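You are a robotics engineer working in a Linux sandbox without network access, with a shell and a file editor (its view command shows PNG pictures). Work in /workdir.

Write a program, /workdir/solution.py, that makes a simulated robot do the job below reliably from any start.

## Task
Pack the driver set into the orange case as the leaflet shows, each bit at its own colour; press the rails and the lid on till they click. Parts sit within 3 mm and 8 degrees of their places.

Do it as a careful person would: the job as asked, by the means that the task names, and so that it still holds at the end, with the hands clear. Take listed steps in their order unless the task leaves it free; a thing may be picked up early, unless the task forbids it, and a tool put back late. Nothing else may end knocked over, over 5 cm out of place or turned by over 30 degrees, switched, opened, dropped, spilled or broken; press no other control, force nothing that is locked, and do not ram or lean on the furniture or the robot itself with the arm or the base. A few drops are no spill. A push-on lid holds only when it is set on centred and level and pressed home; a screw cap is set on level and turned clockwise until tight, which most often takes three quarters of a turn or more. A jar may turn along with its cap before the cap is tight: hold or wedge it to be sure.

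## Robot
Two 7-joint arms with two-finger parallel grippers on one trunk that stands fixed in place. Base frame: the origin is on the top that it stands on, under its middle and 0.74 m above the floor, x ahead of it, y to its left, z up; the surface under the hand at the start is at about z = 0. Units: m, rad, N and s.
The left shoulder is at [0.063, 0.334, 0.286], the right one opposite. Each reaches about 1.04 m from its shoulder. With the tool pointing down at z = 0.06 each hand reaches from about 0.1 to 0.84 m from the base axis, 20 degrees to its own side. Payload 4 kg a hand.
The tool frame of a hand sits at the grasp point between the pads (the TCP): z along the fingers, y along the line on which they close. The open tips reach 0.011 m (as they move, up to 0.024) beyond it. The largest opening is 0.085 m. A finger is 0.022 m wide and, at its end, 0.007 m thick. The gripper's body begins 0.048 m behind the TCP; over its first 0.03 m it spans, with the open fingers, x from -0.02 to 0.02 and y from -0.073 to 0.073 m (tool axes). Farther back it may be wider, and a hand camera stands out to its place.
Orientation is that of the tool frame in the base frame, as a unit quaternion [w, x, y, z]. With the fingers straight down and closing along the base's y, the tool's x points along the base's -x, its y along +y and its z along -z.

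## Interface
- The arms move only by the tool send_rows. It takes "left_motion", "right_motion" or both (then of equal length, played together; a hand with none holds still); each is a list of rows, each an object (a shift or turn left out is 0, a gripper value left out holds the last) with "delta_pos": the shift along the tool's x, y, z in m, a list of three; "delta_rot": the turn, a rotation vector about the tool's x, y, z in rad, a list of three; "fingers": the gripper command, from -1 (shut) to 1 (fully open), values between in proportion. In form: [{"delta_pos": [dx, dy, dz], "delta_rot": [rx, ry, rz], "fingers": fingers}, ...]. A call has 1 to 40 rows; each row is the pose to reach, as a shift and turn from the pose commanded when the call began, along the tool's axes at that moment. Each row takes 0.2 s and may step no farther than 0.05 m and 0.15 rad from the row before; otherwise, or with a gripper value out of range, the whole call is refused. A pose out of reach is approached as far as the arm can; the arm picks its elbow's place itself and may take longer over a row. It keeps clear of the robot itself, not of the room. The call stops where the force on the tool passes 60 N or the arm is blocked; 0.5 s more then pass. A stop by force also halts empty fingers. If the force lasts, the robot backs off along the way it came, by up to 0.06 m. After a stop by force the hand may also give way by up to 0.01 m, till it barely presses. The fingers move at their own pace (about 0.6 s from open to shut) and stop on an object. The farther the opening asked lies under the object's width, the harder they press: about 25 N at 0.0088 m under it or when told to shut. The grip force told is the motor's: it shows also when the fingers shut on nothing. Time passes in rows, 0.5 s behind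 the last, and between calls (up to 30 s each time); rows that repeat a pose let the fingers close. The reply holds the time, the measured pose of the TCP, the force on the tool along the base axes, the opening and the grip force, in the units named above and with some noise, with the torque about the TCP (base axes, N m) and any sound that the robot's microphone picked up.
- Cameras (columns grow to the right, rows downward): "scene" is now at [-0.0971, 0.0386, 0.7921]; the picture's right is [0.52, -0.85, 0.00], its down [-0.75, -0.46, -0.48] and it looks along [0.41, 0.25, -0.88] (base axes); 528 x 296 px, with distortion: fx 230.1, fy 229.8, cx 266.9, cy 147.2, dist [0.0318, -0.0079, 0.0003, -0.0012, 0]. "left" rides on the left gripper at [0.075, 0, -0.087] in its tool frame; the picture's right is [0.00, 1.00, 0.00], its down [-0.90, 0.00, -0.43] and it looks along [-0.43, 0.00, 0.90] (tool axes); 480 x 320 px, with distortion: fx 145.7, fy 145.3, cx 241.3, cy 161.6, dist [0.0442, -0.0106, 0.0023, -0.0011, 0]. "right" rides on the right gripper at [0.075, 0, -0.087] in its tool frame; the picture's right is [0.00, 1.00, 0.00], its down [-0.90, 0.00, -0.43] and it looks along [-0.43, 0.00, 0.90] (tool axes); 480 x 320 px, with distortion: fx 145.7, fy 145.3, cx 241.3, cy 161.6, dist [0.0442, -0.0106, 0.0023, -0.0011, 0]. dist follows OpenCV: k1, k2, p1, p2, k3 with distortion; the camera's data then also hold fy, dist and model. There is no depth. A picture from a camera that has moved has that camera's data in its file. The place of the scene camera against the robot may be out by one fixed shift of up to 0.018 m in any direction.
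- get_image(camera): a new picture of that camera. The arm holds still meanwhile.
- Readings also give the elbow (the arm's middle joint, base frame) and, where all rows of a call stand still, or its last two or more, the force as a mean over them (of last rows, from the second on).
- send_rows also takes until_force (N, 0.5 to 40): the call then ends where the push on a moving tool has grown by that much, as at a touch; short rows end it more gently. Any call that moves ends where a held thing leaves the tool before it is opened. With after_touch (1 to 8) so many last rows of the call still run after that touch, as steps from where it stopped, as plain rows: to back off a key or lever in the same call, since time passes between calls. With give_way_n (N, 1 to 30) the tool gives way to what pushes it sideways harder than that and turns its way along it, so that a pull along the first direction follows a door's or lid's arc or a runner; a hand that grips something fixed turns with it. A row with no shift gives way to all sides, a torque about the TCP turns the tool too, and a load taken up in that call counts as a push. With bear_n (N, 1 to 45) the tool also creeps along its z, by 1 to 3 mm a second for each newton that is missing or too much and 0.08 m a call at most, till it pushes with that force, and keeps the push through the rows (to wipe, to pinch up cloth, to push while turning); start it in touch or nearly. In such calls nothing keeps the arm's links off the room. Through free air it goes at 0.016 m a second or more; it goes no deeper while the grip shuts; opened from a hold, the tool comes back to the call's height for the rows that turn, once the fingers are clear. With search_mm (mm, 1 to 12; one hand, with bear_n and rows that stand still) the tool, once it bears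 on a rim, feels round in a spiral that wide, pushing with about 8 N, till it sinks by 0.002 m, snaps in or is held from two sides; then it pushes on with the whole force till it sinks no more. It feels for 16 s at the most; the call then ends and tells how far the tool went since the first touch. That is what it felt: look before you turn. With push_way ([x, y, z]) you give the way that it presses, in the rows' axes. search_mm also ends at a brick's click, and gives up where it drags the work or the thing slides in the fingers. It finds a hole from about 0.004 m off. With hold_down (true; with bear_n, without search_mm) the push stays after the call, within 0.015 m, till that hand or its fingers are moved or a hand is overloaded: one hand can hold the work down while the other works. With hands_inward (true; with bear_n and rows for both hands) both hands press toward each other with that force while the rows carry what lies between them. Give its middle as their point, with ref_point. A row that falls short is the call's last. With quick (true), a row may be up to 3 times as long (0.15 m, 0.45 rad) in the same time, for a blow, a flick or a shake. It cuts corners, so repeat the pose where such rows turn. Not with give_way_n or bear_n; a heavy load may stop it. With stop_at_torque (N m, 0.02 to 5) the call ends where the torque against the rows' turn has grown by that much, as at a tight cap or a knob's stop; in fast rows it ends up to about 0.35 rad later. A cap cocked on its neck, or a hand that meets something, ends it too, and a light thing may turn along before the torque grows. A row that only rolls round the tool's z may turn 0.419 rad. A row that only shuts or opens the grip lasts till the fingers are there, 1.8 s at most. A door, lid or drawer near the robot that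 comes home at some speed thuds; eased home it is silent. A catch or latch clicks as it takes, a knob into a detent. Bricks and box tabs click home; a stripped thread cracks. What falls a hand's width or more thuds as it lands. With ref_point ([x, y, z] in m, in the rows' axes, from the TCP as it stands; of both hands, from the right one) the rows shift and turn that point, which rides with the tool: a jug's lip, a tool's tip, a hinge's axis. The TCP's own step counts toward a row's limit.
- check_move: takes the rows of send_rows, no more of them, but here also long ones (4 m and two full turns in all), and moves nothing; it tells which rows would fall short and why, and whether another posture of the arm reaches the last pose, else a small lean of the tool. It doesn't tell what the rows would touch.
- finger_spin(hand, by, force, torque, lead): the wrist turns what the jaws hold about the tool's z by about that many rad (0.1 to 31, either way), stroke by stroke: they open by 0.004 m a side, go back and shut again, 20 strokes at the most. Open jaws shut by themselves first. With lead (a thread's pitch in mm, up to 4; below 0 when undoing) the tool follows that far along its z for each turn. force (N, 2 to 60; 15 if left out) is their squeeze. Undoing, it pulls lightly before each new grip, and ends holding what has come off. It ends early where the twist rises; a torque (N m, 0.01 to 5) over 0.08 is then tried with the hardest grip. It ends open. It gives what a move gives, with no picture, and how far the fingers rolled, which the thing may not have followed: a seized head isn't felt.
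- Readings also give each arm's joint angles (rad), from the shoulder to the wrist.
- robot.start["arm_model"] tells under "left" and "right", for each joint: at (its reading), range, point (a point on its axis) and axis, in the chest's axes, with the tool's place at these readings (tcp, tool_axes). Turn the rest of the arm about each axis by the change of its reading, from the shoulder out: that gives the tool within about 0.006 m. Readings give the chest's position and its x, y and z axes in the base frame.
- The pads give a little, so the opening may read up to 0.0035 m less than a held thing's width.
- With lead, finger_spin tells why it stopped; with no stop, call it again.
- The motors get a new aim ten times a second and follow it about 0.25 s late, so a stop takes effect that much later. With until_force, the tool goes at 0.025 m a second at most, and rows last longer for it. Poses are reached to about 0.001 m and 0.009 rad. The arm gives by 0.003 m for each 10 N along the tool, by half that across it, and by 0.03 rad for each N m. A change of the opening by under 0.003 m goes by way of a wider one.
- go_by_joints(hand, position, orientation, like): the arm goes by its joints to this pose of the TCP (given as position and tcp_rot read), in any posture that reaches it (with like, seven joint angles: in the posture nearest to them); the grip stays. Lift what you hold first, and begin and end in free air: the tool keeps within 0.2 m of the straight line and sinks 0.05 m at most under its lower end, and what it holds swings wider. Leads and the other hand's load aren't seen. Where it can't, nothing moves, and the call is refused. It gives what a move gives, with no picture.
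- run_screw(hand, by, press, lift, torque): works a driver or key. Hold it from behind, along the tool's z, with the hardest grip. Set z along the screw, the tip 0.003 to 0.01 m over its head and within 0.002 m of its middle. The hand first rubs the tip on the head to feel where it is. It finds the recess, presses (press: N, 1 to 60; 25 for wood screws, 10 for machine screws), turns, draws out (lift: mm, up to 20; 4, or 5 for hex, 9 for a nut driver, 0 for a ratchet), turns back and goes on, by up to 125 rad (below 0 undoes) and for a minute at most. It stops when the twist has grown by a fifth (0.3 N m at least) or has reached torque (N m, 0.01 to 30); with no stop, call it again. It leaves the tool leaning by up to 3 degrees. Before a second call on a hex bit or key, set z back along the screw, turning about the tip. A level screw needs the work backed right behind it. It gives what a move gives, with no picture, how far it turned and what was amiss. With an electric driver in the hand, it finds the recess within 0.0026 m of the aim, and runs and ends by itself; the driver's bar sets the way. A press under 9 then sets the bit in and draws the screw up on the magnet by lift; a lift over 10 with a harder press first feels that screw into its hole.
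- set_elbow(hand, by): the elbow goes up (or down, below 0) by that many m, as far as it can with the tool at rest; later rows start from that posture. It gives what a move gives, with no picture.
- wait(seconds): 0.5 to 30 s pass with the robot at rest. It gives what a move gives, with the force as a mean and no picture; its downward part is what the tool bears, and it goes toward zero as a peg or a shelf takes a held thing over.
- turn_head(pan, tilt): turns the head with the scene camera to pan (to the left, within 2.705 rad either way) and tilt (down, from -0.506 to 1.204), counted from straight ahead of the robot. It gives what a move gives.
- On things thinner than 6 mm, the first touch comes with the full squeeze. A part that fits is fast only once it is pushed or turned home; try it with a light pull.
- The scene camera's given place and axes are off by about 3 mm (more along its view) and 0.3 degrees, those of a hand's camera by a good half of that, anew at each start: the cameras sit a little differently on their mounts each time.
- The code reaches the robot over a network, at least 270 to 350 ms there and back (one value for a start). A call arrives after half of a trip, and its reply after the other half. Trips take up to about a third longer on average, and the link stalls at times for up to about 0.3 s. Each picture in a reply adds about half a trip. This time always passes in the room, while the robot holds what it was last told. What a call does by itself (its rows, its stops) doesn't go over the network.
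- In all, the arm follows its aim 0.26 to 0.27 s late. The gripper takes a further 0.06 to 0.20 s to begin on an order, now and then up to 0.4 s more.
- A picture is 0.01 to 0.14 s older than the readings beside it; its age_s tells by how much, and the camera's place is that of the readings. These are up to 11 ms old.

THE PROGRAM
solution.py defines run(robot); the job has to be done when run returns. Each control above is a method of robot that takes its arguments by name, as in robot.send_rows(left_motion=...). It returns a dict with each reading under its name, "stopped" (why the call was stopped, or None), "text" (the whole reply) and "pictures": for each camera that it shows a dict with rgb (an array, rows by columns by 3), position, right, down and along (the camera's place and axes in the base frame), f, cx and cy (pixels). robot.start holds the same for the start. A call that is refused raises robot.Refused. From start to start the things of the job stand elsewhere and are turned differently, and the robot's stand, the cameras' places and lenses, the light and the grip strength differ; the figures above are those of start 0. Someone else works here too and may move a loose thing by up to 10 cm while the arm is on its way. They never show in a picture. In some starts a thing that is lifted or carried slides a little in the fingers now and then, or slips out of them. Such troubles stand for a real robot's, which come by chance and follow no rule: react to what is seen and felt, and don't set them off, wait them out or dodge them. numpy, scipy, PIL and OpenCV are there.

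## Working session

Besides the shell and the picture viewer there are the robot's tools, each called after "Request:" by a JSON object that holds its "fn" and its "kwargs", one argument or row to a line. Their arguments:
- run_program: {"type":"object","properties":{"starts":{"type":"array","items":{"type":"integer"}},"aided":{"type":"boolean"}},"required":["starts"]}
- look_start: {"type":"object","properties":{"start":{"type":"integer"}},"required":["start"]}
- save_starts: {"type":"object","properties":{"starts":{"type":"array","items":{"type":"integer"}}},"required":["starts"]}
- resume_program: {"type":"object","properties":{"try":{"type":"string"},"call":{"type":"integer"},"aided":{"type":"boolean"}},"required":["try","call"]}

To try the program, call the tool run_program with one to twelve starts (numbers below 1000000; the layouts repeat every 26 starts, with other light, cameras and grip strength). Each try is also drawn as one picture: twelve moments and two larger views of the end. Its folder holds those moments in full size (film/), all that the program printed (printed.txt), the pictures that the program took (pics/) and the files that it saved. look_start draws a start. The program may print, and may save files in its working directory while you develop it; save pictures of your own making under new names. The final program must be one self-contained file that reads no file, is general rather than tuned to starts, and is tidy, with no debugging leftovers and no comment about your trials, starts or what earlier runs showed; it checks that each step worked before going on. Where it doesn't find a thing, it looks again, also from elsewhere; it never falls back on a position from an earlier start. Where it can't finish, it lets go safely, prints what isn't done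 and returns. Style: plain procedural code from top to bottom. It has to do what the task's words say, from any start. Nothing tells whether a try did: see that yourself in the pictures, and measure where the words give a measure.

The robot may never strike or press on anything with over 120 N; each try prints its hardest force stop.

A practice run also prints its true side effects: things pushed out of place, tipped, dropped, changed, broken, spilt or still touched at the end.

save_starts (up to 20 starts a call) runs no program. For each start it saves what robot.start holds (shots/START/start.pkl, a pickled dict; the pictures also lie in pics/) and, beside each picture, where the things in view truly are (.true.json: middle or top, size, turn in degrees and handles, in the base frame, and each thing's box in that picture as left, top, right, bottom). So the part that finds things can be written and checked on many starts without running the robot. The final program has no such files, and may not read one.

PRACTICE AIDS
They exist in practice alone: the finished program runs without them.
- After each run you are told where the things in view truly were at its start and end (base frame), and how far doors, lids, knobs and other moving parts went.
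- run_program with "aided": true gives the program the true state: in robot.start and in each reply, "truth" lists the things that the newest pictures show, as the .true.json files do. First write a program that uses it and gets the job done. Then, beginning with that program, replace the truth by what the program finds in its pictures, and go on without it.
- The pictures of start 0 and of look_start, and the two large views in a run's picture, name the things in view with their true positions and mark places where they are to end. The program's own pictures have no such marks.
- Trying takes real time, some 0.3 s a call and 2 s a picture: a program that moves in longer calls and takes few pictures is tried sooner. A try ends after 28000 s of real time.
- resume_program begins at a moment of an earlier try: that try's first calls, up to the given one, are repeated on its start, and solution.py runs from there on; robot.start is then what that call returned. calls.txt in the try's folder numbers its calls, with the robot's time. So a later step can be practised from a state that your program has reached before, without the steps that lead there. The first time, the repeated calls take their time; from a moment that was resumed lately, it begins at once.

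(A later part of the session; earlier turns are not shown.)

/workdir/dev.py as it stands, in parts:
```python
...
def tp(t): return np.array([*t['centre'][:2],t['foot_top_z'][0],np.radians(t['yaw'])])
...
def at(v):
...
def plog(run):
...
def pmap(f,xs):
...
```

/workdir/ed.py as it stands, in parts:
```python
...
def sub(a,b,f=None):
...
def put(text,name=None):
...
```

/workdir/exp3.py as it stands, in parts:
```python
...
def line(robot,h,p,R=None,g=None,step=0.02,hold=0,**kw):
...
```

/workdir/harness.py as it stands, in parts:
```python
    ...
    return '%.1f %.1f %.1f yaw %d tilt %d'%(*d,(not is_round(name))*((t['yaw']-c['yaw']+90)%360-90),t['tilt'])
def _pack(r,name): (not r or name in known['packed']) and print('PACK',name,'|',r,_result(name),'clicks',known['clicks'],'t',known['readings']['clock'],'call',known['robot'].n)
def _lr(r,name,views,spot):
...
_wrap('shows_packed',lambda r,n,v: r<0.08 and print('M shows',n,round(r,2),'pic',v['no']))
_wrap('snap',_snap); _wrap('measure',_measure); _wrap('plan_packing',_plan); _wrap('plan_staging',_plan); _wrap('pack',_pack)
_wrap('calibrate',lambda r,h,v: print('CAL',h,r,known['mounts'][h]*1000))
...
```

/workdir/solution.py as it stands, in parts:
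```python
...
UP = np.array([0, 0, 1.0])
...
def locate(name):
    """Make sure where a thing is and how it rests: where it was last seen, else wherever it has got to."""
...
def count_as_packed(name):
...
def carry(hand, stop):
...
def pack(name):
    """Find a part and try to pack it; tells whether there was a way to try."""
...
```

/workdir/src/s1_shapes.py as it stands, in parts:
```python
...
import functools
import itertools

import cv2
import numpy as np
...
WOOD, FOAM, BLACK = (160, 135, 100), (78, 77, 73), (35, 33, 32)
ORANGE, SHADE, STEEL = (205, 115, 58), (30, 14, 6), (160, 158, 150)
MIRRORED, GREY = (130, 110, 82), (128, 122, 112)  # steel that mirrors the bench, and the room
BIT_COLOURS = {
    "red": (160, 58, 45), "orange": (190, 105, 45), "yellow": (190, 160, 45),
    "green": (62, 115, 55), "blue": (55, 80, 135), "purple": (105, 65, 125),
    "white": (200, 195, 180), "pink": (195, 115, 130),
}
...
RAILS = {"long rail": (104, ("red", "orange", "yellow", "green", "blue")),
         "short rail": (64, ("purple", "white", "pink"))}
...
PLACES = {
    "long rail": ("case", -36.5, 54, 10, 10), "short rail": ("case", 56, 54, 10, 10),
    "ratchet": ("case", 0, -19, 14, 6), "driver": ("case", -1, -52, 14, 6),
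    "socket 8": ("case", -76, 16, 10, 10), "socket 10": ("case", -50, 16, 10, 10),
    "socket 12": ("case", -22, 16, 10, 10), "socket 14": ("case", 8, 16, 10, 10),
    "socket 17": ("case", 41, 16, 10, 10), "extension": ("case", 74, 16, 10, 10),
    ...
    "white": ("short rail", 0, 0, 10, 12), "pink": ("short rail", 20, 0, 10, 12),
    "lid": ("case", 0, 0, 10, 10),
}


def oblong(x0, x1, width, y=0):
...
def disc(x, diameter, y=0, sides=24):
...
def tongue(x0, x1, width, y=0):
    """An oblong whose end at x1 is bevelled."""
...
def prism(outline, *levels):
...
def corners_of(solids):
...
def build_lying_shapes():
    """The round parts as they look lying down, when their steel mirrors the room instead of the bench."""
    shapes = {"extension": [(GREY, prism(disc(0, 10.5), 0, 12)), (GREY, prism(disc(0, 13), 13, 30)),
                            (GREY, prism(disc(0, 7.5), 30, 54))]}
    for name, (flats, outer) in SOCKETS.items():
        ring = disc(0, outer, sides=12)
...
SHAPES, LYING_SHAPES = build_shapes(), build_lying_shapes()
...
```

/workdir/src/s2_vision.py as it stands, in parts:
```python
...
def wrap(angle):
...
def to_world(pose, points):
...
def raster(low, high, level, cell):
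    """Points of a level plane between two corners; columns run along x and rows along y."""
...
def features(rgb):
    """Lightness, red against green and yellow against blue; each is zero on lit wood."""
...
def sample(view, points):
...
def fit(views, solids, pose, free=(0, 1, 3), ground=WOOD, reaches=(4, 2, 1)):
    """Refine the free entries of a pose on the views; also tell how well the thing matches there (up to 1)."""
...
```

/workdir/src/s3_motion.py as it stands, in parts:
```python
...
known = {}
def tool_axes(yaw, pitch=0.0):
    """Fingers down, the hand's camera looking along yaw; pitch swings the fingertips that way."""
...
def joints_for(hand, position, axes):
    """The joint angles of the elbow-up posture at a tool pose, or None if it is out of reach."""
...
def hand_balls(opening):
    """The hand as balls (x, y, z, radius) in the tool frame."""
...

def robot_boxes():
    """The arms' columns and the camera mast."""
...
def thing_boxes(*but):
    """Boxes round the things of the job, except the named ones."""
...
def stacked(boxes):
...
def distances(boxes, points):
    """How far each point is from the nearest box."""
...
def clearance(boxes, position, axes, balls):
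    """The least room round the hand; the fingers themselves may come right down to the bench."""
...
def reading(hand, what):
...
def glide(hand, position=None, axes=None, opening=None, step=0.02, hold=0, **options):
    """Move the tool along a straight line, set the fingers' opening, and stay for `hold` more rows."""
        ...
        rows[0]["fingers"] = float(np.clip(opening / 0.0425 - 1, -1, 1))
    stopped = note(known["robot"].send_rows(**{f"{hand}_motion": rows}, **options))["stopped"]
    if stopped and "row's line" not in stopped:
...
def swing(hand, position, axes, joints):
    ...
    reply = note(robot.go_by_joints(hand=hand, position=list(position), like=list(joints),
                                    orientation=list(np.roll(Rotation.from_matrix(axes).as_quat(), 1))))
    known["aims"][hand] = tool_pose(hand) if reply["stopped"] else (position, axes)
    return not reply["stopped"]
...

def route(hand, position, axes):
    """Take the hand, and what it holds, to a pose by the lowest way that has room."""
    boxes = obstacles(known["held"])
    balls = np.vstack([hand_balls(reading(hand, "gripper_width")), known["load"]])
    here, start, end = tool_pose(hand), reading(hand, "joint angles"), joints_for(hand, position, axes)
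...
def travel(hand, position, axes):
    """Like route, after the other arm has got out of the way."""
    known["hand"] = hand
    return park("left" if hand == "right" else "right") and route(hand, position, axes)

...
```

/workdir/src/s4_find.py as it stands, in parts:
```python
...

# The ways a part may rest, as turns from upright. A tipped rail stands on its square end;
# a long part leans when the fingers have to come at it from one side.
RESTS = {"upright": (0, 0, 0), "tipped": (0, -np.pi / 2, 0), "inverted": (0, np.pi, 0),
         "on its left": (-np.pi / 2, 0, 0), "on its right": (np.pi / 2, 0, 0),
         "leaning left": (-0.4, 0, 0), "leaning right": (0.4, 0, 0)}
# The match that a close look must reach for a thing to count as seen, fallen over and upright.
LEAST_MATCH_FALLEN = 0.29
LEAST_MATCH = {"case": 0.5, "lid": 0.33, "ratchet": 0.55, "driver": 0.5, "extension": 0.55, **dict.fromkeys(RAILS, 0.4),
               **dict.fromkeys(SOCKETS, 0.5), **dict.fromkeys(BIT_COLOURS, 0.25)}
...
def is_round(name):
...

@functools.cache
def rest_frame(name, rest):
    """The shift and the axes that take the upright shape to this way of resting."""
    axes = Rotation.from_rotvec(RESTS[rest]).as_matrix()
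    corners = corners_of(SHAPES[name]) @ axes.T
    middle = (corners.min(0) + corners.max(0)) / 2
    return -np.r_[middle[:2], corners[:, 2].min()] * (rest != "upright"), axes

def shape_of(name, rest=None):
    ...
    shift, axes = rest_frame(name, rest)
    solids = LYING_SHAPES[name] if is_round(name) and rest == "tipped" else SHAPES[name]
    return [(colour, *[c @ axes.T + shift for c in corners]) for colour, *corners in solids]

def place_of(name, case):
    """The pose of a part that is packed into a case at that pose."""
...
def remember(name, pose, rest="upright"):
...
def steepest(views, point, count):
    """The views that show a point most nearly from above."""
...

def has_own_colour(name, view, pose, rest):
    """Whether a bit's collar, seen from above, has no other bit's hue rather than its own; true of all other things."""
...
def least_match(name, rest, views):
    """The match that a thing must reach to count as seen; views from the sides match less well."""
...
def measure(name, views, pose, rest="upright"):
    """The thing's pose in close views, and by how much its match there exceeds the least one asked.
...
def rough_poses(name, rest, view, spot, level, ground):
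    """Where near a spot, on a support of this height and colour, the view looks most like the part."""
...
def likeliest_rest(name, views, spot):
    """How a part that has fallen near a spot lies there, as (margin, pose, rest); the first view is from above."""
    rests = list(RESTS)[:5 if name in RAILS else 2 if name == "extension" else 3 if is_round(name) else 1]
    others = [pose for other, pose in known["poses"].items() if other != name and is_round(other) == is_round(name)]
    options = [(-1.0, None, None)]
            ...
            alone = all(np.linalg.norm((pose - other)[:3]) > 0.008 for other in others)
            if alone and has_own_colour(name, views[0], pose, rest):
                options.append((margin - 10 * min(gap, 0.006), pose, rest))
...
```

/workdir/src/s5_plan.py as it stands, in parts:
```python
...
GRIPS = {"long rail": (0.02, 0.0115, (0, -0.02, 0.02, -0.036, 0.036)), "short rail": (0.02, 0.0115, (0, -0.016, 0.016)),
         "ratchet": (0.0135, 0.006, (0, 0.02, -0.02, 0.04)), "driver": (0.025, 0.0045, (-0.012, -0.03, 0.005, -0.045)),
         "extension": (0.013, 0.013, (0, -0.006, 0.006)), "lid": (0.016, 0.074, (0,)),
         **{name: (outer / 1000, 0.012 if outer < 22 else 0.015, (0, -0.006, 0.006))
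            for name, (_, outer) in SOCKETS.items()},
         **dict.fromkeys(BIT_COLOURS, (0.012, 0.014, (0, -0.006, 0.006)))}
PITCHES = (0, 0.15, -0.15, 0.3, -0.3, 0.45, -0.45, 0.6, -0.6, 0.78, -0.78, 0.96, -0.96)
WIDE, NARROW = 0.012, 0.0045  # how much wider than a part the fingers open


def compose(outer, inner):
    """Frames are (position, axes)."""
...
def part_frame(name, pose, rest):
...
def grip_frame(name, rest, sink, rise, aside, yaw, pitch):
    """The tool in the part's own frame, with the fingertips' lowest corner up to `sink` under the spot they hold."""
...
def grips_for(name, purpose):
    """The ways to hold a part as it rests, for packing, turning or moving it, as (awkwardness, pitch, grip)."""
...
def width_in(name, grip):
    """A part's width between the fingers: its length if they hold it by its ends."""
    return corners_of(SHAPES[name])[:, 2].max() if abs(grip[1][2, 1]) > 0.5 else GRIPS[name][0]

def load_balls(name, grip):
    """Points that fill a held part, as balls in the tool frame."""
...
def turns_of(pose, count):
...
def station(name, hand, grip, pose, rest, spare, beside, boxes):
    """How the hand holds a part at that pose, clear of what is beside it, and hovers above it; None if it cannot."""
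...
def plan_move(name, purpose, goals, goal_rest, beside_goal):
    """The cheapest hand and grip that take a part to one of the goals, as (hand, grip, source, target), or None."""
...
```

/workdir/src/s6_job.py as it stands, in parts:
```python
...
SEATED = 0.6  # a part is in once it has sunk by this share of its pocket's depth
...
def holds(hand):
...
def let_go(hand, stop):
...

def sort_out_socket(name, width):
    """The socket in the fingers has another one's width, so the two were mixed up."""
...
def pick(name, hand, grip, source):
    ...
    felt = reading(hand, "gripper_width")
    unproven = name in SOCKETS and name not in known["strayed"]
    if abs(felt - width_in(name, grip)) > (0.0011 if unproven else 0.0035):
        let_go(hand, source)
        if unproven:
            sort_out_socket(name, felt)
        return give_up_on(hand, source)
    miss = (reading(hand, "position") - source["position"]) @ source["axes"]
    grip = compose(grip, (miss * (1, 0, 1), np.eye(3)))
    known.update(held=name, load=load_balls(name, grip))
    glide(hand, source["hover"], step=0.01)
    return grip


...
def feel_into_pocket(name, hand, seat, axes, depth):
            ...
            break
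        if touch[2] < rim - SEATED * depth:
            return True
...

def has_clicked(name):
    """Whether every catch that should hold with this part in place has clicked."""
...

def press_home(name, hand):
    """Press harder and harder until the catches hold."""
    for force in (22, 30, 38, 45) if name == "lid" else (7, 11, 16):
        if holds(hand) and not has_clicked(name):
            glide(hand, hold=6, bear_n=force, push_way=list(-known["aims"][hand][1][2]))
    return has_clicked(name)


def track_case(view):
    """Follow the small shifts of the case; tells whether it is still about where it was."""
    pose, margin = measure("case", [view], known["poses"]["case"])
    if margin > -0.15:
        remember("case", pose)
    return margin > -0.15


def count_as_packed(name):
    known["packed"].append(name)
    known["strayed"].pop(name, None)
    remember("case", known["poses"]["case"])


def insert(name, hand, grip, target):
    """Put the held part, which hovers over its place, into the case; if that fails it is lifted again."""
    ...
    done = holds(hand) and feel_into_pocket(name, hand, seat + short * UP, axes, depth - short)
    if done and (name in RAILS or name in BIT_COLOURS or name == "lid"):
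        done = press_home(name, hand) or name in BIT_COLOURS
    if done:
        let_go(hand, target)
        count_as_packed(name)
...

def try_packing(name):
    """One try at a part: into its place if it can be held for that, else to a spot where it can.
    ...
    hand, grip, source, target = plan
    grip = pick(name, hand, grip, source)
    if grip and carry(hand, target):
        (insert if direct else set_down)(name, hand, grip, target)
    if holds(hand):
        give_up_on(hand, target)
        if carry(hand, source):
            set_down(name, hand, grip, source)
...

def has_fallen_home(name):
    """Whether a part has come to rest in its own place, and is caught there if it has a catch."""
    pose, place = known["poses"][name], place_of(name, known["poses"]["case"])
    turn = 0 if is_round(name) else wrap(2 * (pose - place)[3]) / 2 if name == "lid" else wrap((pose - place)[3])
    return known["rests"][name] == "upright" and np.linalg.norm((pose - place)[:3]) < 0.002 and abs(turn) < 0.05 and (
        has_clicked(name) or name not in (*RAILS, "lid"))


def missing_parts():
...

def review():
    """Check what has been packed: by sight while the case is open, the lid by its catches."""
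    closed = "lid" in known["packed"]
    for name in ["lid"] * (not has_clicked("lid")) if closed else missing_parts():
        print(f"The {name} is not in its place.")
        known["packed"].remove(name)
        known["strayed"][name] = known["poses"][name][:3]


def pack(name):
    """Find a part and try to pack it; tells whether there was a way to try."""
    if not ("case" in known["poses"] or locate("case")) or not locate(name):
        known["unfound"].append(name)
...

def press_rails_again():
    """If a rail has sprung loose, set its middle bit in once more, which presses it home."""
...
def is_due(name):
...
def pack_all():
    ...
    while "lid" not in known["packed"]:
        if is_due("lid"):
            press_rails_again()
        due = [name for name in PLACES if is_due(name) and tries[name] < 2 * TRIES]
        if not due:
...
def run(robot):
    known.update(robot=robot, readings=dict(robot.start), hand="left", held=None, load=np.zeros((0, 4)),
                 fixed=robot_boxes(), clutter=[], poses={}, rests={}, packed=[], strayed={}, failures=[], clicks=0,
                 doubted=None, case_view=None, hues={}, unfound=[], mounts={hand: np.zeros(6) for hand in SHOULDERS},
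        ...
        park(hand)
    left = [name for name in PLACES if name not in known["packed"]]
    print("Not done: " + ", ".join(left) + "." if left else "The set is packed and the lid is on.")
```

```bash
cd /workdir && cp -r src src_v19 && export OMP_NUM_THREADS=1 && python - <<'E'
from ed import *
# --- catches
put('''
def note(reply, hand=None):
    """Keep the readings, and which catches hold: a snap or a pop comes from the one nearest to the moving hand."""
    known["readings"].update(reply)
    heard = " ".join(line for line in reply["text"].splitlines() if line.startswith("heard"))
    for sound in re.findall("snap|pop", heard):
        catches = [name for name in CATCHES if name in (*known["packed"], known["held"])
                   and (name in known["caught"]) == (sound == "pop")]
        if hand and catches:
            gaps = [place_of(name, known["poses"]["case"])[:3] - reading(hand, "position") for name in catches]
            known["caught"] ^= {catches[np.linalg.norm(gaps, axis=1).argmin()]}
    return reply
''')
sub('import itertools\n','import itertools\nimport re\n')
sub('**options))["stopped"]','**options), hand)["stopped"]')
sub('''as_quat(), 1))))
''','''as_quat(), 1))), hand)
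''')
sub('''    "lid": ("case", 0, 0, 10, 10),
}
''','''    "lid": ("case", 0, 0, 10, 10),
}
CATCHES = {"long rail": (7, 11, 16), "short rail": (7, 11, 16), "lid": (22, 30, 38, 45)}  # forces to press them with
''')
put('',name='has_clicked')
put('''
def press_home(name, hand):
    """Press harder and harder until the catch holds; tells whether it does."""
    for force in CATCHES[name]:
        glide(hand, hold=6, bear_n=force, push_way=list(-known["aims"][hand][1][2]))
        if name in known["caught"]:
            return True
    return False


def press_rail(name):
    """Press a rail that has sprung loose back in with the shut fingertips."""
    beside, boxes = obstacles("case", *known["packed"]), obstacles(name)
    options = [(hand, station(name, hand, grip, known["poses"][name], "upright", NARROW, beside, boxes))
               for hand in SHOULDERS for _, _, grip in grips_for(name, "packing")]
    for hand, stop in sorted((option for option in options if option[1]), key=lambda option: option[1]["cost"]):
        if travel(hand, stop["hover"], stop["axes"]):
            glide(hand, opening=0)
            lower(hand, stop["position"])
            press_home(name, hand)
            glide(hand, stop["hover"], step=0.01)
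            return
''')
sub('''        if touch[2] < rim - SEATED * depth:''','''        if touch[2] < rim - SEATED * depth or name in known["caught"]:''')
sub('''    if done and (name in RAILS or name in BIT_COLOURS or name == "lid"):
        done = press_home(name, hand) or name in BIT_COLOURS
    if done:
''','''    if done and (name not in CATCHES or press_home(name, hand)):
''')
put('''
def has_fallen_home(name):
    """Whether a part has come to rest in its own place. The lid has to be caught there; a rail is pressed later."""
    offset = known["poses"][name] - place_of(name, known["poses"]["case"])
    turn = 0 if is_round(name) else wrap(2 * offset[3]) / 2 if name == "lid" else wrap(offset[3])
    there = known["rests"][name] == "upright" and np.linalg.norm(offset[:3]) < 0.002 and abs(turn) < 0.05
    return there and (name != "lid" or name in known["caught"])
''')
put('''
def review():
    """Check what has been packed: by sight while the case is open, and the catches by what was heard."""
    closed = "lid" in known["packed"]
    for name in {"lid"} - known["caught"] if closed else missing_parts():
        print(f"The {name} is not in its place.")
        known["packed"].remove(name)
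        known["strayed"][name] = known["poses"][name][:3]
    for name in RAILS:
        if name in known["packed"] and name not in known["caught"] and not closed:
            press_rail(name)
''')
put('',name='press_rails_again')
sub('''        if is_due("lid"):
            press_rails_again()
''','')
sub('clicks=0,','caught=set(),')
sub('''    left = [name for name in PLACES if name not in known["packed"]]''','''    left = [name for name in PLACES if name not in (known["caught"] if name in CATCHES else known["packed"])]''')
sub('''    known.update(held=name, load=load_balls(name, grip))
    glide(hand, source["hover"], step=0.01)
''','''    known.update(held=name, load=load_balls(name, grip))
    glide(hand, source["hover"], step=0.01)
    known["caught"].discard(name)
''')
# --- socket widths
put('''
def mistaken_socket(name, width):
    """If the socket in the fingers has the width of another loose one, swap their names and tell so."""
    for other in SOCKETS if name in SOCKETS and name not in known["strayed"] else ():
        if other != name and abs(width - GRIPS[other][0]) < 0.001 and other not in known["packed"]:
            there = known["poses"].get(other), known["rests"].get(other)
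            remember(other, known["poses"].pop(name), known["rests"][name])
            if there[0] is not None:
                remember(name, *there)
            return True
    return False
''',name='sort_out_socket')
sub('''    unproven = name in SOCKETS and name not in known["strayed"]
    if abs(felt - width_in(name, grip)) > (0.0011 if unproven else 0.0035):
        let_go(hand, source)
        if unproven:
            sort_out_socket(name, felt)
''','''    if mistaken_socket(name, felt) or abs(felt - width_in(name, grip)) > 0.0035:
        let_go(hand, source)
''')
sub('"driver": 0.5,','"driver": 0.42,')
# --- ratchet rests
sub('''    """The round parts as they look lying down, when their steel mirrors the room instead of the bench."""
''','''    """The steel parts as they look once they have fallen over and mirror the room instead of the bench."""
''')
sub('''                            (GREY, prism(disc(0, 7.5), 30, 54))]}
''','''                            (GREY, prism(disc(0, 7.5), 30, 54))],
              "ratchet": [(STEEL, prism(oblong(-53.3, -46.7, 6.6), 14, 23)), (STEEL, prism(oblong(-45, -9, 10.5), 3, 10)),
                          (STEEL, prism(disc(-50, 24.5), 0, 13)), ((175, 58, 46), prism(tongue(-9, 62.5, 14), 0, 13))]}
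''')
sub('''         "leaning left"''','''         "face down": (0, np.pi - 0.07, 0), "leaning left"''')
sub('''# The ways a part may rest, as turns from upright. A tipped rail stands on its square end;
# a long part leans when the fingers have to come at it from one side.''','''# The ways a part may rest, as turns from upright. A tipped rail stands on its square end, the ratchet lies
# face down on its square drive, and a long part leans when the fingers have to come at it from one side.''')
sub('''@functools.cache
def rest_frame''','''def fallen_rests(name):
    """The ways in which a part may come to rest other than upright."""
    sides = ["on its left", "on its right"]
    special = {"lid": [], "driver": [], "extension": ["tipped"], "ratchet": ["face down", *sides]}
    return special.get(name, ["tipped", "inverted"] + sides * (name in RAILS))


@functools.cache
def rest_frame''')
sub('''    corners = corners_of(SHAPES[name]) @ axes.T
    middle = (corners.min(0) + corners.max(0)) / 2
''','''    corners, body = corners_of(SHAPES[name]) @ axes.T, corners_of(SHAPES[name][:4]) @ axes.T
    middle = (body.min(0) + body.max(0)) / 2
''')
sub('''    solids = LYING_SHAPES[name] if is_round(name) and rest == "tipped" else SHAPES[name]
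''','''    lying = name in LYING_SHAPES and rest in fallen_rests(name) and rest != "inverted"
    solids = LYING_SHAPES[name] if lying else SHAPES[name]
''')
sub('''    rests = list(RESTS)[:5 if name in RAILS else 2 if name == "extension" else 3 if is_round(name) else 1]
''','''    rests = ["upright"] + fallen_rests(name)
''')
put('''
def has_its_marks(name, views, pose, rest):
    """Whether a bit's collar has its own hue, and the ratchet shows its dark ring only when it lies face up."""
    foot, axes = part_frame(name, pose, rest)

    def colour_round(x, diameter, z):
        ring = foot + prism(disc(x, diameter), z) @ axes.T
        return np.median(features(sample((steepest(views, ring.mean(0), 1) or views)[0], ring[None])[0][0]), 0)

    if name == "ratchet" and rest in ("upright", "face down"):
        top = 14 * (rest == "upright")
        return (colour_round(-50, 21, top)[0] - colour_round(-50, 13, top)[0] > 0.15) == (rest == "upright")
    if name in BIT_COLOURS:
        hue = complex(*colour_round(0, 9.4, 27)[1:])
        errors = {colour: abs(np.angle(hue / complex(*features(rgb)[1:]))) for colour, rgb in BIT_COLOURS.items()}
        return errors[name] < min(errors.values()) + 0.15 and abs(hue) > 0.12
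    return True
''',name='has_own_colour')
sub('has_own_colour(name, view, pose, rest)','has_its_marks(name, [view], pose, rest)')
sub('has_own_colour(name, views[0], pose, rest)','has_its_marks(name, views, pose, rest)')
sub('''    return corners_of(SHAPES[name])[:, 2].max() if abs''','''    return corners_of(SHAPES[name][:4])[:, 2].max() if abs''')
# --- hand-over
put('''
def obstacles(*but, also=()):
    return stacked([*known["fixed"], *known["clutter"], *thing_boxes(*but), *also])
''')
sub('''def robot_boxes():''','''def ball_boxes(position, axes, balls):
    return [(position + axes @ ball[:3], np.eye(3), np.zeros(3), ball[3]) for ball in balls]


def robot_boxes():''')
put('''
def other_hand(hand):
    return "left" if hand == "right" else "right"


def park(hand, also=()):
    side = np.sign(SHOULDERS[hand][1])
    position = np.array([0.06, 0.68 * side, 0.32])
    parked = np.linalg.norm(reading(hand, "position") - position) < 0.02
    return parked or route(hand, position, tool_axes(-side * np.pi / 2), also)
''',name='park')
sub('''def route(hand, position, axes):''','''def route(hand, position, axes, also=()):''')
sub('''    boxes = obstacles(known["held"])
    balls = np.vstack([hand_balls(reading(hand''','''    boxes = obstacles(known["held"], also=also)
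    balls = np.vstack([hand_balls(reading(hand''')
sub('park("left" if hand == "right" else "right")','park(other_hand(hand))')
put('''
def free_places(name):
    """Poses at which the bench has most room for a part, within both hands' reach."""
    spots = raster((0.24, -0.3), (0.52, 0.5), 0.01, 0.02).reshape(-1, 3)
    size = np.linalg.norm(corners_of(SHAPES[name])[:, :2], axis=1).max()
    room = np.minimum(distances(obstacles(name), spots) - size, 0.06)
    merit = room - 0.03 * np.linalg.norm(spots - (0.35, 0, 0), axis=1)
    places = []
    while len(places) < 48 and merit.max() > -0.02:
        spot = spots[merit.argmax()]
        places += turns_of(np.r_[spot[:2], 0, 0], 12)
        merit[np.linalg.norm(spots - spot, axis=1) < 0.1] = -1
    return places


def plan_staging(name):
    """A plan that sets a part down in a free place, a quarter turn nearer to upright if it can stand like that."""
    pose, rest, boxes, goals = known["poses"][name], known["rests"][name], obstacles(name), free_places(name)
    if rest == "upright" or pose[2] > 0 or name == "ratchet":
        return plan_move(name, "moving", goals, rest, boxes)
    crosswise = [goal for goal in goals if abs(wrap(goal[3] - pose[3])) > 1]
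    return (plan_move(name, "turning", goals, "upright" if rest == "tipped" else "tipped", boxes)
            or plan_move(name, "moving", crosswise, rest, boxes))


def drawn_back(position, axes):
    return position - 0.07 * axes[:, 2], axes


def plan_handover(name, giver, grip):
    """How the other hand takes a held part over in the air to lay it down upright, or None.

    Gives both tools' poses at their meeting, the new grip and its station at a free place.
    """
    taker, boxes, balls = other_hand(giver), obstacles(name), hand_balls(HANDOVER_GAP)
    for ahead, aside, yaw, roll, heading in itertools.product(
            (0.36, 0.28), GRIPS[name][2][::-1], (0, np.pi), np.arange(8) * np.pi / 4, (0, np.pi)):
        part = np.array([ahead, 0, 0.24]), Rotation.from_euler("xz", (roll, heading)).as_matrix()
        new_grip = grip_frame(name, "upright", 0.008, -0.003, aside, yaw, 0)
        meeting = {giver: compose(part, grip), taker: compose(part, new_grip)}
        if all(joints_for(hand, *pose) is not None and clearance(boxes, *pose, balls) > 0.02
               for hand in meeting for pose in (meeting[hand], drawn_back(*meeting[hand]))):
            apart = clearance(stacked(ball_boxes(*meeting[giver], balls)), *meeting[taker], balls) > 0.005
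            stops = [station(name, taker, new_grip, goal, "upright", NARROW, boxes, boxes)
                     for goal in free_places(name) if apart]
            if any(stops):
                return meeting, new_grip, min(filter(None, stops), key=lambda stop: stop["cost"])
    return None
''',name='plan_staging')
sub('''  # how much wider than a part the fingers open
''','''  # how much wider than a part the fingers open
HANDOVER_GAP = 0.034  # their opening where the two hands meet
''')
sub('''def try_packing(name):''','''def hand_over(name, giver, meeting):
    """Pass the held part to the other hand; tells whether that has it. The empty hand gets out of the way."""
    taker, balls = other_hand(giver), np.vstack([hand_balls(HANDOVER_GAP), known["load"]])
    glide(taker, opening=HANDOVER_GAP)
    if not (holds(giver) and travel(giver, *meeting[giver]) and holds(giver)
            and route(taker, *drawn_back(*meeting[taker]), ball_boxes(*meeting[giver], balls))):
        return False
    glide(taker, meeting[taker][0], step=0.005, until_force=4)
    glide(taker, opening=0)
    taken = abs(reading(taker, "gripper_width") - GRIPS[name][0]) < 0.005
    empty = giver if taken else taker
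    glide(empty, opening=HANDOVER_GAP)
    glide(empty, *drawn_back(*meeting[empty]), step=0.01)
    park(empty, ball_boxes(*meeting[other_hand(empty)], balls))
    return taken


def try_packing(name):''')
sub('''    grip = pick(name, hand, grip, source)
''','''    grip = pick(name, hand, grip, source)
    handover = grip and name == "ratchet" and target["rest"] != "upright" and plan_handover(name, hand, grip)
    if handover and hand_over(name, hand, handover[0]):
        hand, (_, grip, target), source = other_hand(hand), handover, handover[2]
        known["load"] = load_balls(name, grip)
''')
E
sed -i "s/'clicks',known\['clicks'\]/'clicks',len(known['caught'])/" harness.py
cat > t44.py <<'E'
from dev import *
V=plog('019_start88')
for ks in ([47],[50],[50,51,52,53,54],[57],[57,58,59,60,61]):
    vs=[at(V[k]) for k in ks]; at(V[ks[0]]); t=vs[0]['truth']['ratchet']; spot=np.array(t['centre']); t0=time.time()
    r=likeliest_rest('ratchet',vs,spot); print(ks,r,t['tilt'],time.time()-t0)
    for rest in ['upright']+fallen_rests('ratchet'):
        print('   ',rest,max(round(measure('ratchet',vs,s,rest)[1]+least_match('ratchet',rest,vs),2) for s in rough_poses('ratchet',rest,vs[0],spot,0,WOOD)[:2]))
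E
python t44.py
```

```text
[47] (np.float64(0.2324560284614563), array([ 0.4 , -0.19,  0.  ,  3.29]), 'upright') 0 1.7073769569396973
    upright 0.78
    face down 0.69
    on its left 0.45
    on its right 0.43
[50] (np.float64(0.42635801434516907), array([ 0.36, -0.21,  0.  ,  6.14]), 'face down') 176 1.556870460510254
    upright 0.5
    face down 0.72
    on its left 0.45
    on its right 0.44
[50, 51, 52, 53, 54] (np.float64(0.38306641842119965), array([ 0.36, -0.21,  0.  ,  6.14]), 'face down') 176 3.6829309463500977
    upright 0.48
    face down 0.67
    on its left 0.48
    on its right 0.47
[57] (np.float64(0.3982373774051666), array([ 0.44, -0.22,  0.  , -0.01]), 'face down') 176 1.5454087257385254
    upright 0.49
    face down 0.69
    on its left 0.48
    on its right 0.51
[57, 58, 59, 60, 61] (np.float64(0.3705673006301174), array([ 0.44, -0.22,  0.  ,  0.  ]), 'face down') 176 3.844954013824463
    upright 0.43
    face down 0.66
    on its left 0.45
    on its right 0.47
```

```bash
cd /workdir && export OMP_NUM_THREADS=1 && cat > t45.py <<'E'
from dev import *
import os
def f(run):
    try: V=plog(run)
    except Exception as e: return []
    out=[]
    for l in open(f'runs/{run}/printed.txt'):
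        m=re.match(r'M \S*inspect \| ratchet.*pic (\d+) score (\S+)',l)
        if m and float(m[2])>0.5 and int(m[1])<len(V):
            v=V[int(m[1])]
            if 'state' in v: at(v)
            pose=fit([v],SHAPES['ratchet'],tp(v['truth']['ratchet']))[0]
            c=[np.median(features(sample(v,to_world(pose,prism(disc(-50,d),14))[None])[0][0]),0)[0] for d in (21,13)]
            out.append(round(float(c[0]-c[1]),2))
    return out
print(sorted(sum(pmap(f,sorted(os.path.basename(d) for d in glob.glob('runs/01[5-9]*'))),[])))
V=plog('019_start88'); v=at(V[54])
for k in (50,51,52,53,57,58):
    pose=likeliest_rest('ratchet',[at(V[k])],np.array(V[k]['truth']['ratchet']['centre']))
    foot,axes=part_frame('ratchet',*pose[1:]); print(k,pose[2],np.diff([np.median(features(sample(V[k],(foot+prism(disc(-50,d),0)@axes.T)[None])[0][0]),0)[0] for d in (13,21)]))
at(V[54])
class R: start=pickle.load(open('shots/0/start.pkl','rb'))
known['robot']=R
for rest in fallen_rests('ratchet'):
    remember('ratchet',np.array([0.36,-0.21,0,6.14]),rest)
    p=plan_staging('ratchet'); print(rest,p[0],p[1][0]*1000,p[2]['position']*1000,width_in('ratchet',p[1]))
    for hand in SHOULDERS:
        s=''; t0=time.time()
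        for aw,pitch,grip in grips_for('ratchet','moving'):
            if abs(pitch) in (0,0.3) and aw<1.1:
                h=plan_handover('ratchet',hand,grip); s+=' %.1f/%d>%s'%(pitch,1000*(grip[0]+0.02*grip[1][:,2])[0],h and int(1000*h[1][0][0]))
        print(' ',hand,s,round(time.time()-t0))
E
python t45.py
```

```text
[0.23, 0.35, 0.38, 0.39, 0.39, 0.4, 0.4, 0.4, 0.4, 0.41, 0.42, 0.43, 0.44, 0.47, 0.47, 0.48, 0.5, 0.5, 0.51, 0.52, 0.53, 0.53, 0.54, 0.54, 0.54, 0.56, 0.57, 0.57, 0.58, 0.6, 0.61, 0.61, 0.61, 0.63, 0.64, 0.64, 0.65, 0.69, 0.71, 0.73, 0.77]
50 face down [-0.01]
51 face down [-0.06]
52 face down [-0.02]
53 face down [-0.04]
57 face down [-0.07]
58 face down [-0.05]
face down right [-1.38  0.   -5.74] [ 360.64 -210.09   25.5 ] 0.0135
  left  0.0/0>40 0.0/0>40 0.0/-19>40 0.0/-19>40 0.0/19>-20 0.0/19>-20 0.0/-39>40 0.0/-39>40 0.3/-6>40 0.3/5>40 0.3/-26>40 0.3/-13>40 0.3/13>-20 0.3/25>-20 0.3/-46>40 0.3/-33>40 -0.3/5>40 -0.3/-6>40 -0.3/-13>40 -0.3/-26>40 -0.3/25>-20 -0.3/13>-20 -0.3/-33>40 -0.3/-46>40 2
  right  0.0/0>40 0.0/0>40 0.0/-19>40 0.0/-19>40 0.0/19>-20 0.0/19>-20 0.0/-39>40 0.0/-39>40 0.3/-6>40 0.3/5>40 0.3/-26>40 0.3/-13>40 0.3/13>-20 0.3/25>-20 0.3/-46>40 0.3/-33>40 -0.3/5>40 -0.3/-6>40 -0.3/-13>40 -0.3/-26>40 -0.3/25>-20 -0.3/13>-20 -0.3/-33>40 -0.3/-46>40 3
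on its left right [  0. -16.   7.] [ 359.88 -209.98   28.25] 0.014
  left  0.0/0>40 0.0/0>40 0.0/20>-20 0.0/20>-20 0.0/-20>40 0.0/-20>40 0.0/40>-20 0.0/40>-20 0.3/1>40 0.3/-1>None 0.3/21>None 0.3/18>-20 0.3/-18>40 0.3/-21>40 0.3/41>-20 0.3/38>-20 -0.3/-1>None -0.3/1>40 -0.3/18>-20 -0.3/21>None -0.3/-21>40 -0.3/-18>40 -0.3/38>-20 -0.3/41>-20 2
  right  0.0/0>40 0.0/0>40 0.0/20>-20 0.0/20>-20 0.0/-20>40 0.0/-20>40 0.0/40>-20 0.0/40>-20 0.3/1>40 0.3/-1>None 0.3/21>None 0.3/18>-20 0.3/-18>40 0.3/-21>40 0.3/41>-20 0.3/38>-20 -0.3/-1>None -0.3/1>40 -0.3/18>-20 -0.3/21>None -0.3/-21>40 -0.3/-18>40 -0.3/38>-20 -0.3/41>-20 4
on its right right [ 0. 16.  7.] [ 359.88 -209.98   28.25] 0.014
  left  0.0/0>40 0.0/0>40 0.0/20>-20 0.0/20>-20 0.0/-20>40 0.0/-20>40 0.0/40>-20 0.0/40>-20 0.3/1>40 0.3/-1>None 0.3/21>None 0.3/18>-20 0.3/-18>40 0.3/-21>40 0.3/41>-20 0.3/38>-20 -0.3/-1>None -0.3/1>40 -0.3/18>-20 -0.3/21>None -0.3/-21>40 -0.3/-18>40 -0.3/38>-20 -0.3/41>-20 3
  right  0.0/0>40 0.0/0>40 0.0/20>-20 0.0/20>-20 0.0/-20>40 0.0/-20>40 0.0/40>-20 0.0/40>-20 0.3/1>40 0.3/-1>None 0.3/21>None 0.3/18>-20 0.3/-18>40 0.3/-21>40 0.3/41>-20 0.3/38>-20 -0.3/-1>None -0.3/1>40 -0.3/18>-20 -0.3/21>None -0.3/-21>40 -0.3/-18>40 -0.3/38>-20 -0.3/41>-20 3
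```

```bash
cd /workdir && export OMP_NUM_THREADS=1 && python - <<'E'
from ed import *
sub('[0] > 0.15) == (rest','[0] > 0.12) == (rest')
E
cat > test_ho.py <<'E'
def _toss(name,roll):
    if not locate(name): return print('LOST')
    hand,grip,source,target=plan_staging(name); grip=pick(name,hand,grip,source)
    if not (grip and carry(hand,target)): return
    p,a=known['aims'][hand]
    for r in (roll,-roll):
        b=a@Rotation.from_rotvec((r,0,0)).as_matrix()
        if all(joints_for(hand,np.r_[p[:2],0.12],a@Rotation.from_rotvec((r*s,0,0)).as_matrix()) is not None for s in (.25,.5,.75,1)) and clearance(obstacles(name),np.r_[p[:2],0.1],b,hand_balls(0.04))>0.005:
            glide(hand,np.r_[p[:2],0.13]); glide(hand,np.r_[p[:2],0.1],b); break
    glide(hand,opening=0.05,hold=4); glide(hand,np.r_[p[:2],0.13],a); glide(hand,opening=0); glide(hand,opening=0,hold=2); print('DROP',name); holds(hand)
def pack_all():
    for roll in (0.9,1.1,0.7,1.0):
        _toss('ratchet',roll)
        for _ in range(3):
            if not locate('ratchet') or known['rests']['ratchet']=='upright': break
            try_packing('ratchet')
        known['strayed'].pop('ratchet',None)
    pack('ratchet')
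    for _ in range(3):
        if 'short rail' not in known['packed']: pack('short rail')
    name='short rail'; known['packed'].remove(name)
    hand,grip,source,target=plan_move(name,'packing',[known['poses'][name]],'upright',obstacles(name,'case',*known['packed']))
    if pick(name,hand,grip,source):
        glide(hand,source['position']+0.004*UP,step=0.003,until_force=3); let_go(hand,target)
    count_as_packed(name); print('CAUGHT',known['caught']); review(); print('CAUGHT',known['caught'])
    for _ in range(3):
        if 'white' not in known['packed']: pack('white')
    press_rail(name); review()
E
cat src/s*.py harness.py test_ho.py > solution.py && python -c "import solution"
```

```text
(no output)
```

Request:
{"fn": "run_program", "kwargs": {
  "starts": [88,81,5,12],
  "aided": true
}}

```text
start 88: the program ran to its end; ended at 1720 s after 676 calls; force stops 0; side effects: none; picture: runs/020_start88/film.png
truly, at the start (base frame, m): orange driver case middle [0.308, 0.21, 0.01], turned 162.0 degrees; red collar bit middle [0.469, -0.033, 0.033], turned -92.0 degrees; orange collar bit middle [0.472, 0.045, 0.033], turned -92.0 degrees; yellow collar bit middle [0.466, -0.084, 0.033], turned -92.0 degrees; green collar bit middle [0.474, 0.097, 0.033], turned -92.0 degrees; blue collar bit middle [0.471, 0.019, 0.033], turned -92.0 degrees; purple collar bit middle [0.468, -0.059, 0.033], turned -92.0 degrees; white collar bit middle [0.473, 0.071, 0.033], turned -92.0 degrees; pink collar bit middle [0.47, -0.007, 0.033], turned -92.0 degrees; eight millimetre socket middle [0.379, 0.079, 0.014], turned -105.0 degrees; ten millimetre socket middle [0.358, 0.004, 0.014], turned 111.0 degrees; twelve millimetre socket middle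 [0.381, -0.052, 0.014], turned -19.0 degrees; fourteen millimetre socket middle [0.414, 0.044, 0.014], turned 97.0 degrees; seventeen millimetre socket middle [0.552, -0.052, 0.014], turned -177.0 degrees; extension bar middle [0.211, -0.027, 0.027], turned -110.0 degrees; ratchet middle [0.396, -0.189, 0.012], turned -172.0 degrees
truly, at the end (base frame, m): orange driver case middle [0.306, 0.21, 0.01], turned 161.0 degrees; ten millimetre socket middle [0.358, 0.004, 0.014], turned 111.0 degrees; twelve millimetre socket middle [0.381, -0.052, 0.014], turned -19.0 degrees; fourteen millimetre socket middle [0.414, 0.044, 0.014], turned 97.0 degrees; seventeen millimetre socket middle [0.552, -0.052, 0.014], turned -177.0 degrees; ratchet middle [0.284, -0.163, 0.01], turned 0.0 degrees; teal bit driver middle [0.056, 0.19, 0.011], turned -178.0 degrees; long bit rail middle [0.385, 0.397, 0.011], turned 117.0 degrees; short bit rail middle [0.236, 0.177, 0.021], turned 161.0 degrees; clear case lid middle [0.117, 0.52, 0.046], turned -171.0 degrees; long torch body middle [0.37, -0.534, 0.066], turned -90.0 degrees

start 81: the program ran to its end; ended at 1358 s after 542 calls; force stops 0; side effects: none; picture: runs/020_start81/film.png
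truly, at the start (base frame, m): orange driver case middle [0.405, 0.172, 0.01], turned -97.0 degrees; red collar bit middle [0.414, -0.181, 0.033], turned -83.0 degrees; orange collar bit middle [0.404, -0.103, 0.033], turned -83.0 degrees; yellow collar bit middle [0.42, -0.232, 0.033], turned -83.0 degrees; green collar bit middle [0.398, -0.051, 0.033], turned -83.0 degrees; blue collar bit middle [0.408, -0.129, 0.033], turned -83.0 degrees; purple collar bit middle [0.417, -0.206, 0.033], turned -83.0 degrees; white collar bit middle [0.401, -0.077, 0.033], turned -83.0 degrees; pink collar bit middle [0.411, -0.155, 0.033], turned -83.0 degrees; eight millimetre socket middle [0.271, 0.163, 0.014], turned -100.0 degrees; ten millimetre socket middle [0.089, -0.143, 0.014], turned 131.0 degrees; twelve millimetre socket middle [0.262, 0.108, 0.014], turned -150.0 degrees; fourteen millimetre socket middle [0.499, -0.235, 0.014], turned -55.0 degrees; seventeen millimetre socket middle [0.251, 0.334, 0.014], turned -96.0 degrees; extension bar middle [0.331, -0.144, 0.027], turned -55.0 degrees; ratchet middle [0.1, 0.023, 0.012], turned -61.0 degrees
truly, at the end (base frame, m): orange driver case middle [0.405, 0.17, 0.01], turned -97.0 degrees; red collar bit middle [0.414, -0.181, 0.033], turned -83.0 degrees; yellow collar bit middle [0.42, -0.232, 0.033], turned -83.0 degrees; blue collar bit middle [0.407, -0.129, 0.033], turned -83.0 degrees; purple collar bit middle [0.417, -0.207, 0.033], turned -83.0 degrees; white collar bit middle [0.451, 0.105, 0.05], turned -95.0 degrees; pink collar bit middle [0.41, -0.155, 0.033], turned -83.0 degrees; eight millimetre socket middle [0.271, 0.163, 0.014], turned -100.0 degrees; ten millimetre socket middle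 [0.089, -0.143, 0.014], turned 131.0 degrees; twelve millimetre socket middle [0.262, 0.108, 0.014], turned -150.0 degrees; fourteen millimetre socket middle [0.499, -0.235, 0.014], turned -55.0 degrees; seventeen millimetre socket middle [0.251, 0.334, 0.014], turned -96.0 degrees; extension bar middle [0.331, -0.144, 0.027], turned -55.0 degrees; ratchet middle [0.353, 0.051, 0.01], turned 151.0 degrees; teal bit driver middle [0.278, -0.065, 0.011], turned -90.0 degrees; short bit rail middle [0.452, 0.11, 0.026], turned -98.0 degrees

start 5: the program ran to its end; ended at 823 s after 328 calls; force stops 0; side effects: none; picture: runs/020_start5/film.png
truly, at the start (base frame, m): orange driver case middle [0.354, 0.159, 0.01], turned -92.0 degrees; red collar bit middle [0.425, -0.187, 0.033], turned -94.0 degrees; orange collar bit middle [0.431, -0.109, 0.033], turned -94.0 degrees; yellow collar bit middle [0.422, -0.239, 0.033], turned -94.0 degrees; green collar bit middle [0.434, -0.057, 0.033], turned -94.0 degrees; blue collar bit middle [0.429, -0.135, 0.033], turned -94.0 degrees; purple collar bit middle [0.424, -0.213, 0.033], turned -94.0 degrees; white collar bit middle [0.432, -0.083, 0.033], turned -94.0 degrees; pink collar bit middle [0.427, -0.161, 0.033], turned -94.0 degrees; eight millimetre socket middle [0.329, 0.022, 0.014], turned -176.0 degrees; ten millimetre socket middle [0.199, -0.179, 0.014], turned 122.0 degrees; twelve millimetre socket middle [0.492, 0.163, 0.014], turned 137.0 degrees; fourteen millimetre socket middle [0.316, -0.148, 0.014], turned 106.0 degrees; seventeen millimetre socket middle [0.38, 0.005, 0.014], turned -44.0 degrees; extension bar middle [0.252, -0.122, 0.027], turned -80.0 degrees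; ratchet middle [0.222, -0.028, 0.012], turned 176.0 degrees
truly, at the end (base frame, m): orange driver case middle [0.354, 0.159, 0.01], turned -92.0 degrees; yellow collar bit middle [0.422, -0.238, 0.033], turned -94.0 degrees; white collar bit middle [0.407, 0.101, 0.045], turned -92.0 degrees; eight millimetre socket middle [0.329, 0.022, 0.014], turned -176.0 degrees; ten millimetre socket middle [0.199, -0.179, 0.014], turned 122.0 degrees; twelve millimetre socket middle [0.492, 0.163, 0.014], turned 137.0 degrees; fourteen millimetre socket middle [0.316, -0.148, 0.014], turned 106.0 degrees; seventeen millimetre socket middle [0.383, 0.01, 0.014], turned -47.0 degrees; extension bar middle [0.252, -0.122, 0.027], turned -80.0 degrees; ratchet middle [0.335, 0.159, 0.026], turned -92.0 degrees; teal bit driver middle [0.155, 0.141, 0.011], turned 59.0 degrees; long bit rail middle [0.198, 0.357, 0.011], turned 95.0 degrees; short bit rail middle [0.406, 0.102, 0.021], turned -92.0 degrees; clear case lid middle [0.422, 0.428, 0.046], turned -85.0 degrees; long torch body middle [0.37, -0.634, 0.066], turned -90.0 degrees; burnt lamp module middle [0.29, -0.514, 0.012], turned -90.0 degrees

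start 12: the program ran to its end; ended at 851 s after 299 calls; force stops 0; side effects: none; picture: runs/020_start12/film.png
truly, at the start (base frame, m): orange driver case middle [0.405, 0.152, 0.01], turned -99.0 degrees; red collar bit middle [0.442, -0.126, 0.033], turned -93.0 degrees; orange collar bit middle [0.446, -0.048, 0.033], turned -93.0 degrees; yellow collar bit middle [0.44, -0.178, 0.033], turned -93.0 degrees; green collar bit middle [0.448, 0.004, 0.033], turned -93.0 degrees; blue collar bit middle [0.445, -0.074, 0.033], turned -93.0 degrees; purple collar bit middle [0.441, -0.152, 0.033], turned -93.0 degrees; white collar bit middle [0.447, -0.022, 0.033], turned -93.0 degrees; pink collar bit middle [0.443, -0.1, 0.033], turned -93.0 degrees; eight millimetre socket middle [0.327, -0.064, 0.014], turned -161.0 degrees; ten millimetre socket middle [0.245, -0.04, 0.014], turned 105.0 degrees; twelve millimetre socket middle [0.283, -0.284, 0.014], turned -56.0 degrees; fourteen millimetre socket middle [0.213, -0.125, 0.014], turned -146.0 degrees; seventeen millimetre socket middle [0.373, -0.113, 0.014], turned -95.0 degrees; extension bar middle [0.29, -0.137, 0.027], turned -86.0 degrees; ratchet middle [0.1, 0.06, 0.012], turned 83.0 degrees
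truly, at the end (base frame, m): orange driver case middle [0.404, 0.15, 0.01], turned -99.0 degrees; red collar bit middle [0.442, -0.126, 0.033], turned -92.0 degrees; yellow collar bit middle [0.44, -0.178, 0.033], turned -92.0 degrees; blue collar bit middle [0.444, -0.074, 0.033], turned -92.0 degrees; purple collar bit middle [0.441, -0.152, 0.033], turned -92.0 degrees; white collar bit middle [0.449, 0.087, 0.045], turned -99.0 degrees; pink collar bit middle [0.443, -0.1, 0.033], turned -92.0 degrees; ten millimetre socket middle [0.245, -0.04, 0.014], turned 105.0 degrees; twelve millimetre socket middle [0.283, -0.284, 0.014], turned -56.0 degrees; fourteen millimetre socket middle [0.213, -0.125, 0.014], turned -146.0 degrees; seventeen millimetre socket middle [0.373, -0.113, 0.014], turned -95.0 degrees; extension bar middle [0.349, -0.127, 0.007], turned 67.0 degrees; ratchet middle [0.3, -0.16, 0.011], turned 88.0 degrees; teal bit driver middle [0.213, 0.052, 0.011], turned -146.0 degrees; long bit rail middle [0.246, 0.195, 0.011], turned -72.0 degrees; short bit rail middle [0.449, 0.087, 0.021], turned -99.0 degrees
```

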